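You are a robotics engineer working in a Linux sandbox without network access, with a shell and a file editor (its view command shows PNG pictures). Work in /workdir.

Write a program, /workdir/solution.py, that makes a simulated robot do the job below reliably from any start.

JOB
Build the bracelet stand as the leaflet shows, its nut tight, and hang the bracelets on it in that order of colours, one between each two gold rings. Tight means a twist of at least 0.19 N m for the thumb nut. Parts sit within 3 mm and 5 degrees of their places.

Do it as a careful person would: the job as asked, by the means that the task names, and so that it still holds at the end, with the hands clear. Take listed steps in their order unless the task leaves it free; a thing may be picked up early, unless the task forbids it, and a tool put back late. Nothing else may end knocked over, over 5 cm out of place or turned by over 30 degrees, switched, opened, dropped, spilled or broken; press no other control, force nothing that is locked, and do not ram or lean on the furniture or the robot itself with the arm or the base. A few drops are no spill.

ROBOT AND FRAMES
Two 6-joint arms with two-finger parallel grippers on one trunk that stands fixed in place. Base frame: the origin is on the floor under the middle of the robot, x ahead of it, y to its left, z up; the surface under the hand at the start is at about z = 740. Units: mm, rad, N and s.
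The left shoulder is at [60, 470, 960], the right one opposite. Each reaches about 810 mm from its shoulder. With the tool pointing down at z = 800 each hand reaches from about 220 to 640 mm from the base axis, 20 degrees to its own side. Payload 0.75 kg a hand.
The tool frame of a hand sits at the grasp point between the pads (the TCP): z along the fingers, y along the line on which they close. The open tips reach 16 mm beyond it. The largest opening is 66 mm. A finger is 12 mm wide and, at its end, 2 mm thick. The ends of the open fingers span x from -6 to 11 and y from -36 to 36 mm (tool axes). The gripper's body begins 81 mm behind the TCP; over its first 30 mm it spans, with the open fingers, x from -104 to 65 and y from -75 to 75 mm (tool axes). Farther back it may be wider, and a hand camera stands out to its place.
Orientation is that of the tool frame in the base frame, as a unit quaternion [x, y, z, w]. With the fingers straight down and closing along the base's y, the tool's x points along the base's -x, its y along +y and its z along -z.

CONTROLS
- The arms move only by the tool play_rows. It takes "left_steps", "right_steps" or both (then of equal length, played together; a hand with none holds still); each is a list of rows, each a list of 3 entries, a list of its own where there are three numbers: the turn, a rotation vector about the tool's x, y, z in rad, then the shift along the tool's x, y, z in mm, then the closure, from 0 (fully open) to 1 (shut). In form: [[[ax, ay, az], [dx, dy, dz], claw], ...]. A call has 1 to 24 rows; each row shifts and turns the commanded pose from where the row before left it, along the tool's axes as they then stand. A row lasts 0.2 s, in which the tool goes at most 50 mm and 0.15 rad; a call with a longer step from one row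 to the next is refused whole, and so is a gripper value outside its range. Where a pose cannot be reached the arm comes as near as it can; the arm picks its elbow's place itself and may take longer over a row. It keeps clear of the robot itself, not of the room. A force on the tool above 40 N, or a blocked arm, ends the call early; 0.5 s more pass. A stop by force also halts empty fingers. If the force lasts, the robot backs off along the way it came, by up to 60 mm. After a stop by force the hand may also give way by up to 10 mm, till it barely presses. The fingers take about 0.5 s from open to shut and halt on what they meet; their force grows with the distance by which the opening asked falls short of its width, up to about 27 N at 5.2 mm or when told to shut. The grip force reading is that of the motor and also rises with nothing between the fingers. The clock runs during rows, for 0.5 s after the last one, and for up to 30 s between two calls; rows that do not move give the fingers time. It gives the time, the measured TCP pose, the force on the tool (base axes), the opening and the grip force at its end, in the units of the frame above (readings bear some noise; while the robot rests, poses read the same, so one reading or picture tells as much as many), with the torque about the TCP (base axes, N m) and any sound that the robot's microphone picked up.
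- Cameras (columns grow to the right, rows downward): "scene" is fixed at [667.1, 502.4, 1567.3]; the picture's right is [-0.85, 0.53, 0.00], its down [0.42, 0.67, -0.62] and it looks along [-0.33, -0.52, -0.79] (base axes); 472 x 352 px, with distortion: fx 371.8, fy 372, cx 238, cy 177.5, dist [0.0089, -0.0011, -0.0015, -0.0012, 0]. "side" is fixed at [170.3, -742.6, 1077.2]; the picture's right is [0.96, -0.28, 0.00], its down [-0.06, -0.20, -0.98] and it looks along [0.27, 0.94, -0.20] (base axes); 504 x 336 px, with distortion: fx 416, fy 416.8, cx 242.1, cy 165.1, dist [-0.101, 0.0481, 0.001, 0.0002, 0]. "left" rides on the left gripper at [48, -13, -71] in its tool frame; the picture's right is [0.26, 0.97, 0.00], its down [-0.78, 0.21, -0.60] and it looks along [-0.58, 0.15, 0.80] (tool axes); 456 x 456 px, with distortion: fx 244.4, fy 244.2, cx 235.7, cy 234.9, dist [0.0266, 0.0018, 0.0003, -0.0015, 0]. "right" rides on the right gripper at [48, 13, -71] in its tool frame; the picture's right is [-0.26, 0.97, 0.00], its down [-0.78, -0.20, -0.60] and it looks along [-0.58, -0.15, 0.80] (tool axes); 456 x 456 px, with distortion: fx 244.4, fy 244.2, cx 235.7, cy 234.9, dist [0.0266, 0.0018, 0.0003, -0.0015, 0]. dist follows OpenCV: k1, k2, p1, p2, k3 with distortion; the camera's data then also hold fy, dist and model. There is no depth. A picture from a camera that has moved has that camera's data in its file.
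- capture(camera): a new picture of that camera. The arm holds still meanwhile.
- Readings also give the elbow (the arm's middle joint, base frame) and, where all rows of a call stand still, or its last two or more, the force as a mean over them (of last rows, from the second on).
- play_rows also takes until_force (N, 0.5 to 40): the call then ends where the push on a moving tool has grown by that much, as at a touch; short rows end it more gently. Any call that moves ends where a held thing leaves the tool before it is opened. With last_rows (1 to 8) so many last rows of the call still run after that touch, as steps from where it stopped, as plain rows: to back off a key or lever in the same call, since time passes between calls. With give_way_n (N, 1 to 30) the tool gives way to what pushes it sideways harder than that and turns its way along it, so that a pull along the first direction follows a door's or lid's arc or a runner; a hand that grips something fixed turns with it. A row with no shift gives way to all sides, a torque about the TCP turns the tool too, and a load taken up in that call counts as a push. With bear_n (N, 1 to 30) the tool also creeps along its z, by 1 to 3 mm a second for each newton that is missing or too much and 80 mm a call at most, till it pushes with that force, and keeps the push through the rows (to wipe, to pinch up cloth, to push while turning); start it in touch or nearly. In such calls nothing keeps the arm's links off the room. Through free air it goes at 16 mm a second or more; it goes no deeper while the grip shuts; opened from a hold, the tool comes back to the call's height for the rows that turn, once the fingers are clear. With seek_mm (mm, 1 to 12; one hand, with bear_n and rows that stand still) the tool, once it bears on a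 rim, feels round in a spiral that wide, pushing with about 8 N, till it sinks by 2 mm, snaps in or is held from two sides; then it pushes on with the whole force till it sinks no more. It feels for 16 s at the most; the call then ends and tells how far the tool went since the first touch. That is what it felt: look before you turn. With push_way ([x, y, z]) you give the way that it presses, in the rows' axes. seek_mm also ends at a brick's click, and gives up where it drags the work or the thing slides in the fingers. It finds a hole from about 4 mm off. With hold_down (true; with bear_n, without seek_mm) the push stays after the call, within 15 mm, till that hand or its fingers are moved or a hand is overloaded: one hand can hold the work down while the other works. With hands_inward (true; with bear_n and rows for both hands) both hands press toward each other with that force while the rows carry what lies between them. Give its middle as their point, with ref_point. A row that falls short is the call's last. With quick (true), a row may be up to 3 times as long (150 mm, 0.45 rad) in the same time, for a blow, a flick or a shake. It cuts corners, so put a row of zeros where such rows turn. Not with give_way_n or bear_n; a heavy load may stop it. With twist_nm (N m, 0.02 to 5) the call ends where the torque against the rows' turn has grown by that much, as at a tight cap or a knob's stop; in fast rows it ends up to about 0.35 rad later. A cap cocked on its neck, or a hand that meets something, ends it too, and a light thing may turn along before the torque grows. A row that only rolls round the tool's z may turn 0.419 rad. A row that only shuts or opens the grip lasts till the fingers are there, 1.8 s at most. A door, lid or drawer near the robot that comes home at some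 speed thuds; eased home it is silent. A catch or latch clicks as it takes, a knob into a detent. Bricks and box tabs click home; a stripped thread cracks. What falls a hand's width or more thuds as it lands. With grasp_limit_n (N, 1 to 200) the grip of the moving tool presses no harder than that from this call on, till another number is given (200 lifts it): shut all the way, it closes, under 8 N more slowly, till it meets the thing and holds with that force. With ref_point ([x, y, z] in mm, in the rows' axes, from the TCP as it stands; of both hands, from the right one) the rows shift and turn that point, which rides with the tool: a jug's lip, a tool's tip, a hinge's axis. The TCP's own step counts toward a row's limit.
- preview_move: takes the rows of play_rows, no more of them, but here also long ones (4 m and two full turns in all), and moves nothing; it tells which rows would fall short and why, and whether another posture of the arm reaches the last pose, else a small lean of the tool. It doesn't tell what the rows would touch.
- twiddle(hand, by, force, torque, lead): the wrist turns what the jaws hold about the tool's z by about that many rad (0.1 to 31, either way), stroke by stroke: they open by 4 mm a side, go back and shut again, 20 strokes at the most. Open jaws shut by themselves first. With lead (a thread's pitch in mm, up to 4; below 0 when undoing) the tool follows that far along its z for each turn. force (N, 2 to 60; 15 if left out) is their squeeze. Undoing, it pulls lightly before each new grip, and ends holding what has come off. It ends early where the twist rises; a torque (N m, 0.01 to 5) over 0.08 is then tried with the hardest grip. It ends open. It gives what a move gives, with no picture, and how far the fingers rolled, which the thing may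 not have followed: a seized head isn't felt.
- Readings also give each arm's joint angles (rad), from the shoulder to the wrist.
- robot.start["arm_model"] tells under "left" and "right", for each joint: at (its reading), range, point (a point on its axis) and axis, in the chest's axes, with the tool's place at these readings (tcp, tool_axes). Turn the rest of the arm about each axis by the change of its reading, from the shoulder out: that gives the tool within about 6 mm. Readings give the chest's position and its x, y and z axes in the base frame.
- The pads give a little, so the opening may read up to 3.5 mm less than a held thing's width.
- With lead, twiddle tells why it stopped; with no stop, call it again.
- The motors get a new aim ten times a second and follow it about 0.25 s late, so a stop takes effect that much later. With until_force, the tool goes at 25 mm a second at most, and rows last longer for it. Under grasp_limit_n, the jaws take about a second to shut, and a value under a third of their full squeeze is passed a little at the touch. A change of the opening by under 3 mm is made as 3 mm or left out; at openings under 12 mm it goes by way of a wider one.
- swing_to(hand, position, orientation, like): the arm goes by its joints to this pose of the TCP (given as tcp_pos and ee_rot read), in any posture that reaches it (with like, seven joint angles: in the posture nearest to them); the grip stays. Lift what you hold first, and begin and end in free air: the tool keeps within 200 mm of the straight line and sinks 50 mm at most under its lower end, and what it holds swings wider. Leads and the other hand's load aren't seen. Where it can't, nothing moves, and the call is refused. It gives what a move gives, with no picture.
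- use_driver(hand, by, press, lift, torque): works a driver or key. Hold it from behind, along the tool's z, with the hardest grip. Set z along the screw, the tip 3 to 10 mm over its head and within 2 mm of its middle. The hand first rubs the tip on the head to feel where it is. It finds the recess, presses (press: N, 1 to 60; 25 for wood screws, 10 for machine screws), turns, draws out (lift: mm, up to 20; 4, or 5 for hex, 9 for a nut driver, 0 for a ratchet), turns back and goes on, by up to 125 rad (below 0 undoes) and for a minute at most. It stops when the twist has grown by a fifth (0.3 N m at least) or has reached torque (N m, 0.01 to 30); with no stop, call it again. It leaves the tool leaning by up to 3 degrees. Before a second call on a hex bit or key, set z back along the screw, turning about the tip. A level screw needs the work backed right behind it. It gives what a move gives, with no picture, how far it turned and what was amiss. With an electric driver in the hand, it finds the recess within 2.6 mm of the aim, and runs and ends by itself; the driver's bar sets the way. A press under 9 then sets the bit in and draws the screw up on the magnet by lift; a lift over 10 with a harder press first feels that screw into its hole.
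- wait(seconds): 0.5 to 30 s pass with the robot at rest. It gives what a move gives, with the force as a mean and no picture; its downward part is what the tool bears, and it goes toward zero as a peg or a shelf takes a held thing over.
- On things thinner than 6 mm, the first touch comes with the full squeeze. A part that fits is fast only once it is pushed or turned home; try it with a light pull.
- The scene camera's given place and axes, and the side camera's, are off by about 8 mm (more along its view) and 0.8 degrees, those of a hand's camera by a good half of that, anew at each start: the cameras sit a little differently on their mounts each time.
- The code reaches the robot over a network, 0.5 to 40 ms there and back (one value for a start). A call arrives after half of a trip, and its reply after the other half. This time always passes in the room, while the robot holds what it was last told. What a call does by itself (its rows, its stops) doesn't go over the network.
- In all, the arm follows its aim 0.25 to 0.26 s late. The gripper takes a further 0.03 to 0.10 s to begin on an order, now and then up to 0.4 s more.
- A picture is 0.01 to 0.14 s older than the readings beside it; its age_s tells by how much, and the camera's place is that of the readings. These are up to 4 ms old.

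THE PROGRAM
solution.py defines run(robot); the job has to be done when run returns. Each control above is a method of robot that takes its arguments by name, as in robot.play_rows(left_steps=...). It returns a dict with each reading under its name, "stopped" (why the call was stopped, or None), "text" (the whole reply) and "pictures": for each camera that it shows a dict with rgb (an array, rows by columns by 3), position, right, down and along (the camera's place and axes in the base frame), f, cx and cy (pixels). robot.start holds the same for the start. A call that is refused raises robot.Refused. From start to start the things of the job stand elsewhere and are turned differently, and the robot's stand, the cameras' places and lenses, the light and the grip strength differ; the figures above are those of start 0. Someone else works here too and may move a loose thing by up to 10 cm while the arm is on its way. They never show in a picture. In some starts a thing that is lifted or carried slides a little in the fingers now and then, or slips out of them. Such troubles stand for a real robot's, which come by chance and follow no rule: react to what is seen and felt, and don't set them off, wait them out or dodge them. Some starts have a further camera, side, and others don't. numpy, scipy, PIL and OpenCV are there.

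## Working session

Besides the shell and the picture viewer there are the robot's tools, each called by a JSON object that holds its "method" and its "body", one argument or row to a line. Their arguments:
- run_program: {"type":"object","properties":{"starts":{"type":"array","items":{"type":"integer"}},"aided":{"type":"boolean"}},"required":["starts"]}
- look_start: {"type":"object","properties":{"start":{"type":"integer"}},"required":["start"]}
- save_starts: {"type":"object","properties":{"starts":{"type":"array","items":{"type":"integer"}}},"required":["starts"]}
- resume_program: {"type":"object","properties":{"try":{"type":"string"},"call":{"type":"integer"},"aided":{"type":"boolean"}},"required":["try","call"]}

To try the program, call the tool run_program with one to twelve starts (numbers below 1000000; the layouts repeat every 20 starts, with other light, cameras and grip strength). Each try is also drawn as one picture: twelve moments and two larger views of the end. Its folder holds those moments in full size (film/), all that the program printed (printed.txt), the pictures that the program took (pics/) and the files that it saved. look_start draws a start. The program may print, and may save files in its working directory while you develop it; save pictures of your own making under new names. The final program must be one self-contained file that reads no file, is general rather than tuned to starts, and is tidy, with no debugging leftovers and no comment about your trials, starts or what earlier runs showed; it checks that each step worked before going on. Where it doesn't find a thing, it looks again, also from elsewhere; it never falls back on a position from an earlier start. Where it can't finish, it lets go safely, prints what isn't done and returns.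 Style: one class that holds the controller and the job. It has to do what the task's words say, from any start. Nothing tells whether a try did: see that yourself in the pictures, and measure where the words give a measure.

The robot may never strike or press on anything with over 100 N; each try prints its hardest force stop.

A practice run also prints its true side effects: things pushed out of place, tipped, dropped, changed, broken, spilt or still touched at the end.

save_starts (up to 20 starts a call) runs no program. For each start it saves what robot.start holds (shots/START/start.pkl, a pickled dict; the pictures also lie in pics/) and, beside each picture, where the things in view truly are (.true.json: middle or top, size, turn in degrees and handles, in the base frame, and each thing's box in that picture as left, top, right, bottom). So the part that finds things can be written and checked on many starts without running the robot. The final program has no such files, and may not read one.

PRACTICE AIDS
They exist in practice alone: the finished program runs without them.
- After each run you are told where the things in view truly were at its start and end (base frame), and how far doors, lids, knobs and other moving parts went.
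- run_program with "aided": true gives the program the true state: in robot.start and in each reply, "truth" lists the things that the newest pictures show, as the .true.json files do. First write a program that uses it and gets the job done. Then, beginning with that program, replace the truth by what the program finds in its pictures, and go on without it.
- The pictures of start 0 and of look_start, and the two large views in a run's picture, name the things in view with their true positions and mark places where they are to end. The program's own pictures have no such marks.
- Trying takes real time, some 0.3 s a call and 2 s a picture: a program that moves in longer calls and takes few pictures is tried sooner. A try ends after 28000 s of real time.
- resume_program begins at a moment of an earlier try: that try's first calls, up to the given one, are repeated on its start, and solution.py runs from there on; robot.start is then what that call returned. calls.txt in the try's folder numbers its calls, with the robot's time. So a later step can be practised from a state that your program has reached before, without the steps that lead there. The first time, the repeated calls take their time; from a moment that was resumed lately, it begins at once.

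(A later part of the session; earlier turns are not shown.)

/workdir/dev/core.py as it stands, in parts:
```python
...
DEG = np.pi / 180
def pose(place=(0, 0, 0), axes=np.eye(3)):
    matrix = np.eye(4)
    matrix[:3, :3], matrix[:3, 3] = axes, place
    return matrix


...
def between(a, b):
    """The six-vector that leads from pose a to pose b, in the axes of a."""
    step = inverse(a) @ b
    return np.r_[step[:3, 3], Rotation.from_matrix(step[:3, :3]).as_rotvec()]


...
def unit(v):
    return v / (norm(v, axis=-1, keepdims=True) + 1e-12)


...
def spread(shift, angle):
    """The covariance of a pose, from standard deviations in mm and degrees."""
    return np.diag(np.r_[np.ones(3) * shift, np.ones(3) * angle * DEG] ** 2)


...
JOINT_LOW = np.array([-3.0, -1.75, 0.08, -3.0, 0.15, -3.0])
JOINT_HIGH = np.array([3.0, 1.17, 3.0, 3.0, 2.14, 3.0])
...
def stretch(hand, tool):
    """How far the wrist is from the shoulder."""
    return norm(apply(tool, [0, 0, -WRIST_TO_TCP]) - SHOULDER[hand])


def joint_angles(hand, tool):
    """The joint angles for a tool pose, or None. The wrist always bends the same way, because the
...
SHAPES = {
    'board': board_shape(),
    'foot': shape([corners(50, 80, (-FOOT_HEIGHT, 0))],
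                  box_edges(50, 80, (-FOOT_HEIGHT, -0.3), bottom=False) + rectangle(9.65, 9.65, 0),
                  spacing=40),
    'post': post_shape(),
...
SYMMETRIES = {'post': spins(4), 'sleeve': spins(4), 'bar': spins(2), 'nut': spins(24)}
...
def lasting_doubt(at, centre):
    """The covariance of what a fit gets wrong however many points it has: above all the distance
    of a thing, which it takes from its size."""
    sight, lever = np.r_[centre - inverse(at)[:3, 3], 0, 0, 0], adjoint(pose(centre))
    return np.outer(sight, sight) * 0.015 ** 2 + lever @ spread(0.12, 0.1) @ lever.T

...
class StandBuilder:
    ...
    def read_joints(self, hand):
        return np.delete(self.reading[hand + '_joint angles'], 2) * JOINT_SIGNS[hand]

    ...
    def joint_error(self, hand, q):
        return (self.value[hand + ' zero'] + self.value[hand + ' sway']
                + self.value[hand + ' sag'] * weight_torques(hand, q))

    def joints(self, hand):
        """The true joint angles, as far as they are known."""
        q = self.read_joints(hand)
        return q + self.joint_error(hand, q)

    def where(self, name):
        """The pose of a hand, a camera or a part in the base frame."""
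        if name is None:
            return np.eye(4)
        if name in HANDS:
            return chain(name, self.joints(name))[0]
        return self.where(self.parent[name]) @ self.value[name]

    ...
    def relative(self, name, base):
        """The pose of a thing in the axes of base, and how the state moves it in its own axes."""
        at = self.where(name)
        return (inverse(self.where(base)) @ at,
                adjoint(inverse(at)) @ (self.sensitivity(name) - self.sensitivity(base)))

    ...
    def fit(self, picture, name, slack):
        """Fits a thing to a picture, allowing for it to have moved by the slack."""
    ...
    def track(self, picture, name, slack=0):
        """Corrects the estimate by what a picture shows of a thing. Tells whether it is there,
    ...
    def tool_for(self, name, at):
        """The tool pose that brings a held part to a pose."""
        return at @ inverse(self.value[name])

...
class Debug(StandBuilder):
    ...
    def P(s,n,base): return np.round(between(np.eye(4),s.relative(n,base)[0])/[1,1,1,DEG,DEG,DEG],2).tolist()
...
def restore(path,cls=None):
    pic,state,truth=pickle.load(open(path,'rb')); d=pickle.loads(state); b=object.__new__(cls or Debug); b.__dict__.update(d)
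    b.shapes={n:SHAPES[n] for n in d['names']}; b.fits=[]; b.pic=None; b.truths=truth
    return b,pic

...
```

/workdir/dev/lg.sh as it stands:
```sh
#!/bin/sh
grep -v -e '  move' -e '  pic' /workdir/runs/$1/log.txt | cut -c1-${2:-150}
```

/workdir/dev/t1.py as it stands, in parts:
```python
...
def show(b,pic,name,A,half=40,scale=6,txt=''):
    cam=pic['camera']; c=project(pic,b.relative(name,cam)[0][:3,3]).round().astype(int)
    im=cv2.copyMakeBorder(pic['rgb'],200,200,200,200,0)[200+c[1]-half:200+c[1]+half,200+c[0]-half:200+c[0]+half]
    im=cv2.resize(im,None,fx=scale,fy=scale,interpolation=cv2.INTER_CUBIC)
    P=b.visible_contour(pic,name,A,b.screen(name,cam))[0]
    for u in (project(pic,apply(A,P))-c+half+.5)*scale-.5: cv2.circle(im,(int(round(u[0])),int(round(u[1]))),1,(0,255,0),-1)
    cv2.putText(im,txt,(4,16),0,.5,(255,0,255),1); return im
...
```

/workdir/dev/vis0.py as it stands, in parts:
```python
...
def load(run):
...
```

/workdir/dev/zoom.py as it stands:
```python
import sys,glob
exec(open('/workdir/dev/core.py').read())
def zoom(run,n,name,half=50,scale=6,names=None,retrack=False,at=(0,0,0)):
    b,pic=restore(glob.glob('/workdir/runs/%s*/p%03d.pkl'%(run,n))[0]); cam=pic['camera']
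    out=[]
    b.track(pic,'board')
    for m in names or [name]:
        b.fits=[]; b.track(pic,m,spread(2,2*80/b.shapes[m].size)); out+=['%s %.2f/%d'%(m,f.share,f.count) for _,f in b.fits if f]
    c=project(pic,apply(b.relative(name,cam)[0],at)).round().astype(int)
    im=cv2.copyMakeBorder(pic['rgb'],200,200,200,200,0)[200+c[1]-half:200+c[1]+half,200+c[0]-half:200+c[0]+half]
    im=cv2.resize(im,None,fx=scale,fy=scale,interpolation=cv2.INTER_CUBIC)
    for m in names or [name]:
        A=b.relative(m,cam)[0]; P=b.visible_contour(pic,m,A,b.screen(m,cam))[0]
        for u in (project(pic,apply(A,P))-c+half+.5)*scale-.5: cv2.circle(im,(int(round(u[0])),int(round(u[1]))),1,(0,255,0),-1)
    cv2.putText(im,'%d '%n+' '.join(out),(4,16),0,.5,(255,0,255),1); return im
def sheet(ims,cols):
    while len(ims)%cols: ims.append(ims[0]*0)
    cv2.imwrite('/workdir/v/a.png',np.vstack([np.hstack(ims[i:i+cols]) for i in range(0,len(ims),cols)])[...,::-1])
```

View /workdir/v/a.png

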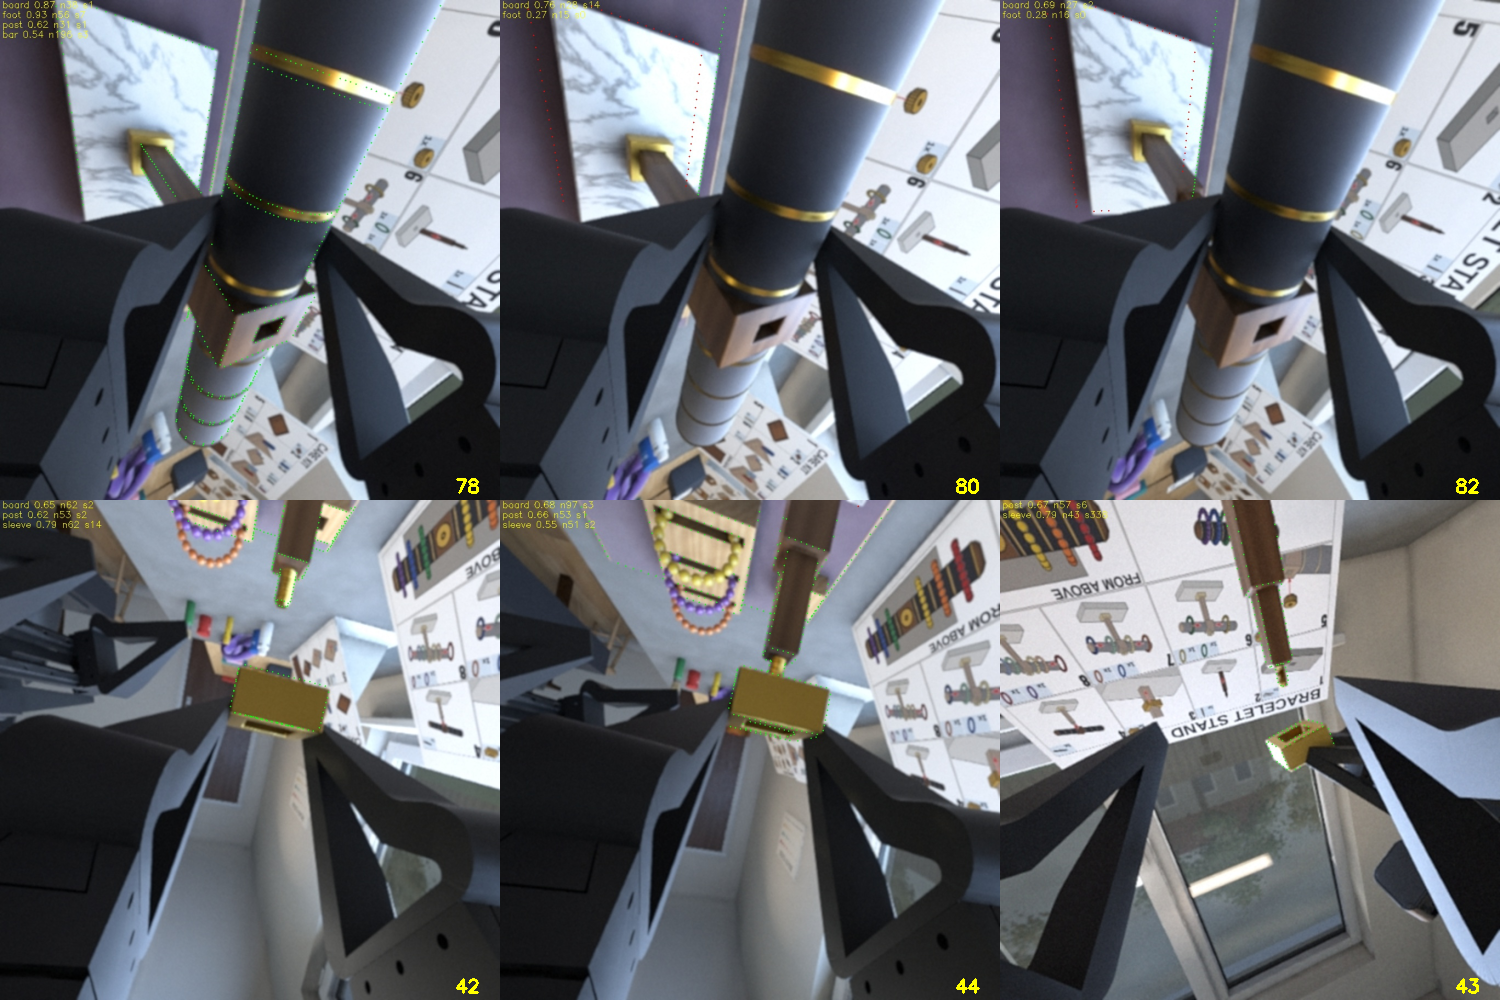

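```bash
cd /workdir; cat > dev/t2.py <<'E'
exec(open('/workdir/dev/zoom.py').read())
U=np.array([1,1,1,DEG,DEG,DEG])
for run,n,name in [('034_start1',62,'sleeve'),('034_start0',43,'sleeve'),('034_start16',74,'sleeve'),('034_start3',39,'sleeve'),('034_start1',119,'nut'),('034_start3',98,'nut'),('034_start0',73,'bar'),('034_start3',71,'bar')]:
    b,pic=restore('/workdir/runs/%s/p%03d.pkl'%(run,n)); h=b.parent[name]
    for m in ['board','foot']+list(b.seats): b.track(pic,m)
    slack=spread(3,3*80/SHAPES[name].size)
    f=max([b.fit(pic,name,slack) for _ in range(4)],key=lambda f:f.share)
    prior,rows=b.relative(name,pic['camera']); cov=rows@b.covariance@rows.T
    noise=np.linalg.inv(f.information+np.linalg.inv(spread(100,100))); err=noise@f.gradient; noise=noise+lasting_doubt(f.pose,f.centre)
    own=b.relative(h+' camera',name)[0][:3,3]; z=unit(-own); y=b.relative(h,name)[0][:3,1]; y=unit(y-z*(y@z)); R=np.array([np.cross(y,z),y,z]); T=np.kron(np.eye(2),R)
    obs=unit(-b.relative(pic['camera'],name)[0][:3,3])
    print(run,n,name,'%.2f'%f.share,'obs sight',(R@obs*10).round(),'\n  err',(T@err/U).round(1),'prior sd',(np.sqrt(np.diag(T@cov@T.T))/U).round(1),'noise sd',(np.sqrt(np.diag(T@noise@T.T))/U).round(1))
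    b2,_=restore('/workdir/runs/%s/p%03d.pkl'%(run,n+6)); 
    if b2.parent[name]==h: print('  later in-hand change',(T@between(b.value[name],b2.value[name])/U).round(1))
E
python dev/t2.py
```

```text
034_start1 62 sleeve 0.82 obs sight [-2.  9.  3.] 
  err [ 0.7  4.8  0.  -1.  -2.6  4.9] prior sd [0.4 0.7 0.9 0.4 0.2 0.3] noise sd [0.2 3.3 1.  0.5 0.5 0.4]
  later in-hand change [-0.1 -0.  -0.7  0.2 -1.   0.6]
034_start0 43 sleeve 0.81 obs sight [-2. 10. -2.] 
  err [ -4.1   2.3  -5.8   0.1 -10.5  -1. ] prior sd [0.4 0.7 1.3 0.4 0.3 0.3] noise sd [0.8 2.6 0.4 0.5 0.6 0.4]
  later in-hand change [ -3.3   0.4  -4.4  -0.  -10.5  -1.2]
034_start16 74 sleeve 0.60 obs sight [-4.  9.  3.] 
  err [-1.8  4.1 -0.5  2.7 -5.3 -1.4] prior sd [0.4 1.  1.  1.1 0.3 0.3] noise sd [1.1 2.7 0.8 0.5 0.6 0.5]
  later in-hand change [-1.9 -0.6 -2.5  2.5 -6.6 -1.2]
034_start3 39 sleeve 0.62 obs sight [-4.  9.  2.] 
  err [-0.4  1.9 -0.2  3.6  0.9  2.9] prior sd [0.5 1.  1.1 0.4 0.3 0.3] noise sd [1.2 2.8 0.4 0.6 0.7 0.6]
  later in-hand change [-0.1 -0.5  0.1  1.8  0.1 -0. ]
034_start1 119 nut 0.75 obs sight [-0. 10.  3.] 
  err [-0.8  7.5 -3.1 -2.  -4.8  0.7] prior sd [0.3 0.6 1.1 5.4 0.4 0.5] noise sd [0.2 4.  1.  4.6 0.5 0.8]
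  later in-hand change [-1.2  0.3 -4.7  7.7 -4.5  1.6]
034_start3 98 nut 0.51 obs sight [-3. 10.  1.] 
  err [ 1.4 -3.7  2.7 12.4 -3.9  5.9] prior sd [0.3 0.7 0.9 2.6 0.3 0.8] noise sd [ 0.5  2.5  0.4 12.8  0.8  3.6]
  later in-hand change [ 3.1 -5.3  3.3 -2.  -4.3 10.2]
034_start0 73 bar 0.64 obs sight [5. 9. 1.] 
  err [ 1.4 -0.9  1.5 -1.2  0.5 -0.3] prior sd [0.5 0.5 1.  0.2 0.1 0.2] noise sd [1.5 2.7 0.6 0.3 0.1 0.3]
  later in-hand change [ 0.1 -0.   1.4 -0.3  0.2  0.3]
034_start3 71 bar 0.56 obs sight [3. 9. 0.] 
  err [ 3.3  6.8 -0.7 -1.9  0.3  0.3] prior sd [0.9 1.1 1.  0.3 0.2 0.2] noise sd [1.1 2.7 0.2 0.3 0.1 0.3]
  later in-hand change [ 0.1 -0.  -0.2 -0.6  0.1  0.6]
```

```bash
cd /workdir; cat > dev/t3.py <<'E'
exec(open('/workdir/dev/t1.py').read().split("if __name__")[0])
ims=[]
for run,n,name in [('034_start0',42,'sleeve'),('034_start1',118,'nut')]:
    b,pic=restore('/workdir/runs/%s/p%03d.pkl'%(run,n)); b2,_=restore('/workdir/runs/%s/p%03d.pkl'%(run,n+7)); b3,pic3=restore('/workdir/runs/%s/p%03d.pkl'%(run,n+1))
    ims.append(show(b,pic,name,b.relative(name,pic['camera'])[0],half=60,scale=4,txt='own estimate'))
    ims.append(show(b,pic,name,b2.relative(name,pic['camera'])[0],half=60,scale=4,txt='later'))
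    for m in ['board','foot']+list(b3.seats): b3.track(pic3,m)
    ims.append(show(b3,pic3,name,b3.relative(name,pic3['camera'])[0],half=40,scale=6,txt='observer prior'))
sheet(ims,3)
E
python dev/t3.py
```

```text
(no output)
```

View /workdir/v/a.png

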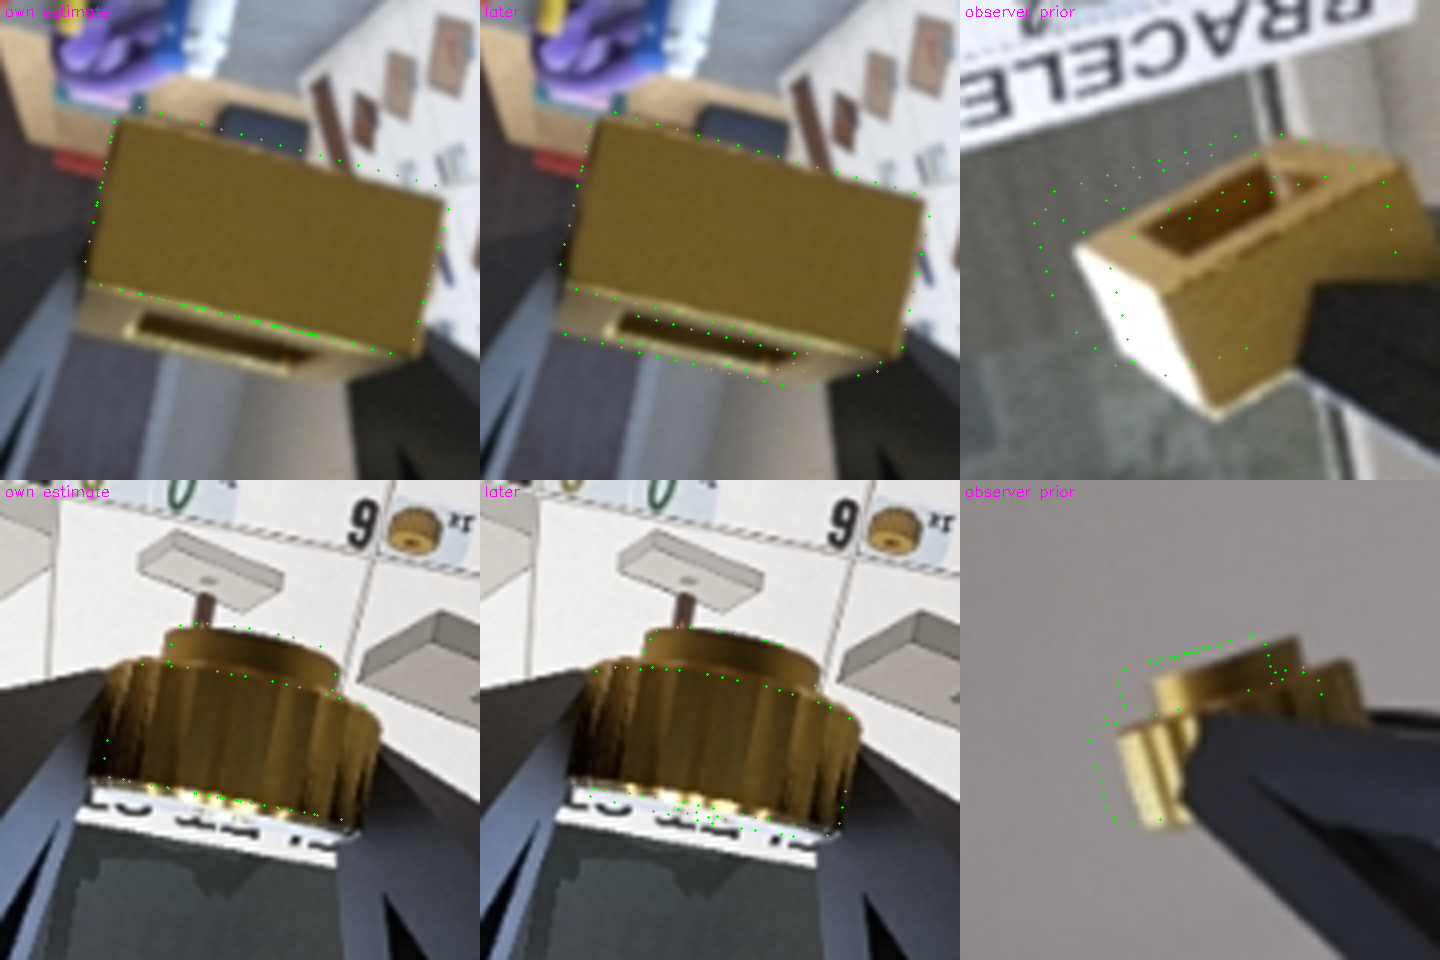

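```bash
cd /workdir; dev/lg.sh 034_start16 | head -24; cat > dev/t4.py <<'E'
exec(open('/workdir/dev/core.py').read())
b,pic=restore('/workdir/runs/034_start16/p090.pkl')
print(b.joints('left').round(2),stretch('left',b.where('left')), b.where('left')[:3,2]*10, b.P('sleeve','post'),b.P('post','foot'), b.where('board')[:3,3])
now=b.relative('sleeve','post')[0]; t=min(SYMMETRIES['sleeve'], key=lambda spin: norm(between(spin, now)[3:]))
for z in (70,40,28,27):
    T=b.tool_for('sleeve',b.where('post')@pose((0,0,z))@t); print(z,stretch('left',T),T[:3,2]*10)
E
python dev/t4.py; cat dev/dry.py; cat dev/dsum.py
```

```text
[   0.0] FOUND board [553.74, 25.26, 751.99, 0.02, 0.02, -0.18] [(2.73, 0.66, 113, [590.0, -10.0, 752.0]), (2.72, 0.66, 112, [590.0, 40.0, 752.0])]
[  22.9] FOUND nut [101.31, 225.36, 8.06, -0.01, -0.13, -14.56] [(1.63, 0.64, 23, [92.0, 225.0, 8.0]), (1.62, 0.63, 23, [101.0, 225.0, 8.0])]
[  42.5] FOUND sleeve [-164.58, -2.46, -4.15, -0.38, 0.04, 151.53] [(1.96, 0.63, 44, [-159.0, 3.0, -4.0]), (1.95, 0.63, 44, [-163.0, 3.0, -4.0])]
[  42.5] HUES [229.   2. 124.  44. 265.  23.]
[  42.5] MARK survey call 19
[  42.5] PICK post right 7.2 [ 5.6  5.5 -6.2] [103.0, -210.0, 2.0, 0.0, 0.0, 0.0]
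[  70.1] TURN post right 10.9 width 24.6
[  84.3] OBSERVER [552.5  90.1 866.7] [ 6.1 -6.4 -4.7]
[  92.6] HOVER post [-0.73, 0.5, 3.09, 0.2, 0.14, 0.1]
[  97.5] PECK post [-0.67, -0.13, -4.67, 0.01, -0.18, 0.06]
[ 100.2] SEAT post [0.12, 0.48, -17.81, -0.25, 0.47, 0.15]
[ 102.1] SEAT post [0.39, 0.6, -20.86, -0.31, 0.45, 0.12]
[ 106.7] LEFT post [-0.01, 0.3, -21.0, 0.08, -0.04, 0.1]
[ 106.7] MARK post1 call 69
[ 121.3] FOUND sleeve [-164.3, -2.94, -4.21, 0.14, -0.15, -118.68] [(2.09, 0.63, 55, [-174.0, 0.0, -4.0]), (2.08, 0.63, 54, [-165.0, 0.0, -4.0])]
[ 121.3] PICK sleeve left 7.9 [ 6.9 -3.8 -6.2] [-164.3, -2.94, -4.21, 0.14, -0.15, -118.68]
[ 140.5] TURN sleeve left -5.8 width 31.3
[ 140.5] PUT sleeve 7.195756831471597 [-120.  270.    8.]
[ 165.1] FOUND sleeve [-124.45, 266.69, 7.78, -0.28, -0.19, -148.94] [(2.16, 0.67, 50, [-119.0, 264.0, 8.0]), (2.09, 0.65, 49, [-110.0, 264.0, 8.0])]
[ 165.1] PICK sleeve left 6.8 [ 6.8  4.  -6.2] [-124.45, 266.69, 7.78, -0.28, -0.19, -148.94]
[ 185.0] TURN sleeve left -7.6 width 31.3
[ 185.0] PUT sleeve 7.539287920277096 [-120.  195.    8.]
[ 205.3] FOUND sleeve [-121.81, 192.18, 7.81, -0.26, 0.11, -153.08] [(2.02, 0.64, 46, [-119.0, 192.0, 8.0]), (1.92, 0.62, 44, [-110.0, 192.0, 8.0])]
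[ 205.3] PICK sleeve left 6.9 [ 7.   3.5 -6.2] [-121.81, 192.18, 7.81, -0.26, 0.11, -153.08]
[-0.9  1.1  0.8  1.   0.8 -1.5] 576.0924380738758 [ 8.   0.1 -6. ] [-0.78, -0.89, 40.57, -0.33, -0.53, -93.26] [-0.19, 0.25, -20.34, 0.69, -0.58, 3.39] [535.5  29.7 753.1]
70 584.0145731905114 [ 8.   0.6 -6. ]
40 584.6067582944423 [ 8.   0.6 -6. ]
28 585.2741903598629 [ 8.   0.6 -6. ]
27 585.3408800914339 [ 8.   0.6 -6. ]
import sys,json,glob
exec(open('/workdir/dev/core.py').read())
def truth(s):
    T={}
    for f in glob.glob(f'/workdir/shots/{s}/**/*.true.json',recursive=True):
        d=json.load(open(f)); d=d if isinstance(d,list) else d.get('things',d)
        for o in d: T[o['name']]=o
    return T
def true_rest(T,n,B):
    o=T[n]; p=np.array(o['centre'])-B; tilt=o.get('tilt',0)*DEG
    bey=board_edge(*p[:2]); out=np.array([np.sign(p[0]),0,0] if bey==abs(p[0])-140 else [0,np.sign(p[1]),0])
    return pose(p,turn(*np.cross(UP,out)*tilt))@spun(o['yaw'])
class Dry(Debug):
    def __init__(s,start):
        st=pickle.load(open(f'/workdir/shots/{start}/start.pkl','rb')); s.out=[]
        super().__init__(SimpleNamespace(start=st)); s.reading=dict(st); s.T=truth(start); s.rows=0; s.want={}
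        B=np.array(s.T['bracelet board']['centre']); B[2]=752
        s.add('board',pose(B),spread(1,1),None,SHAPES['board']); s.site=s.where('board')
        for n,p in ON_BOARD.items(): s.add(n,pose(p),spread(1,1),'board',SHAPES[n])
        for n,t in (('sleeve','square sleeve'),('nut','thumb nut')): s.add(n,true_rest(s.T,t,B),spread(1,1),'board',SHAPES[n])
        for n,y in zip(('blue','red','green','yellow','purple','orange'),SLOTS): s.add(n,pose((RACK_X,y,40)),RACKED,'board',SHAPES[n])
    def mark(s,n): pass
    def say(s,*a):
        if a[0] in SHOW: print('    ',*a)
    def look(s,hand,*names,slack=1): s.picture=None; return {n:True for n in names}
    def spot(s,p,n): return True
    def take(s,hand,name,way): s.want[hand]=way.width; super().take(hand,name,way)
    def set_opening(s,hand,o,**k): s.opening[hand]=o; s.reading[hand+'_gripper_width']=o or s.want.get(hand,26)-1
    def grip_nut(s,hand,*a):
        s.value['nut'][2,3]=28; s.want[hand]=26; super().grip_nut(hand,*a)
    def follow(s,hand,path,free=True,**o):
        s.rows+=len(path); q=path[-1]*JOINT_SIGNS[hand]; s.reading[hand+'_joint angles']=np.insert(q,2,0)
        if 'twist_nm' in o: raise Mishap('torque grew')
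    def recover(s,name,t): raise t
    def insert(s,hand,name,tool,mouth): s.move(hand,tool(raised(mouth,4)),tool(raised(mouth,-5)))
SHOW=('TROUBLE','NO OBSERVER','PUT','PICK','TURN','OVER','STROKE')
if __name__=='__main__':
  for st in map(int,sys.argv[1:]):
    b=Dry(st); t=time.process_time(); print('start',st,b.site[:3,3])
    try:
        for h in HANDS: b.park(h)
        b.steps() if not os.environ.get("SL") else (b.mount("post"),b.mount("sleeve"))
    except Mishap as e: print('  FAILED',e)
    print('  rows',b.rows,'cpu %.0f'%(time.process_time()-t))
import sys,re
for f in sys.argv[1:]:
    line=''
    for l in open(f):
        w=l.split()
        if w[0]=='start': print(line); line='%s %s: '%(w[1],''.join(w[2:4]))
        elif w[0]=='PICK': line+=' | %s %s%s'%(w[1][:3],w[2][0],w[3])
        elif w[0]=='TURN': line+='>'+w[3]
        elif w[0]=='OVER': line+=' o'
        elif w[0]=='STROKE': line+=' S'+w[1][0]+','.join(w[2:])
        elif w[0]=='rows': pass
        else: line+=' !!'+l.strip()[:110]
    print(line)
```

```bash
cd /workdir; cat >> dev/t4.py <<'E'
JOINT_HIGH[:]=9; JOINT_LOW[:]=-9
for z in (70,40,28,27):
    T=b.tool_for('sleeve',b.where('post')@pose((0,0,z))@t); print(z,joint_angles('left',T).round(3)*100)
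st=pickle.load(open('/workdir/shots/16/start.pkl','rb')); print([np.round(j['range'],3).tolist() for j in st['arm_model']['left']['joints']] if 'joints' in st['arm_model']['left'] else st['arm_model']['left'])
print(b.value['left zero']/DEG, b.joint_error('left',b.read_joints('left'))/DEG)
E
python dev/t4.py
```

```text
[-0.9  1.1  0.8  1.   0.8 -1.5] 576.0924380738758 [ 8.   0.1 -6. ] [-0.78, -0.89, 40.57, -0.33, -0.53, -93.26] [-0.19, 0.25, -20.34, 0.69, -0.58, 3.39] [535.5  29.7 753.1]
70 584.0145731905114 [ 8.   0.6 -6. ]
40 584.6067582944423 [ 8.   0.6 -6. ]
28 585.2741903598629 [ 8.   0.6 -6. ]
27 585.3408800914339 [ 8.   0.6 -6. ]
70 [ -89.2  110.5   73.7   96.1   93.  -140.4]
40 [ -89.1  116.    73.    99.2   90.2 -145.3]
28 [ -89.1  118.4   72.1  100.2   89.3 -147. ]
27 [ -89.1  118.6   72.   100.3   89.3 -147.1]
{'at': [0.89221, 0.20874, 0.0, 1.36188, -0.00087, 1.58668, 0.88907], 'range': [[-3.05433, 3.05433], [-1.81514, 1.22173], [0.0, 0.0], [0.03491, 3.10669], [-3.05433, 3.05433], [-1.8326, 2.19911], [-3.05433, 3.05433]], 'point': [[60.0, 470.0, -48.0], [60.0, 470.0, 0.0], [60.0, 470.0, 0.0], [135.6, 376.2, 281.1], [261.1, 220.6, 281.2], [323.9, 142.7, 281.2], [322.9, 144.0, 176.5]], 'axis': [[0.0, 0.0, -1.0], [0.7785, 0.6277, 0.0], [0.0, 0.0, 0.0], [0.7785, 0.6277, 0.0], [-0.6277, 0.7785, -0.0002], [0.7785, 0.6277, 0.0009], [0.0091, -0.0128, 0.9999]], 'slides': [False, False, False, False, False, False, False], 'tcp': [322.2, 145.3, 81.5], 'tool_axes': [[-1.0, 0.0023, 0.0083], [0.0024, 0.9999, 0.0127], [-0.0083, 0.0127, -0.9999]]}
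[-0.4 -0.1 -0.3 -0.7 -0.5 -0.9] [-0.5  0.1 -0.6 -0.6 -0.8 -0.7]
```

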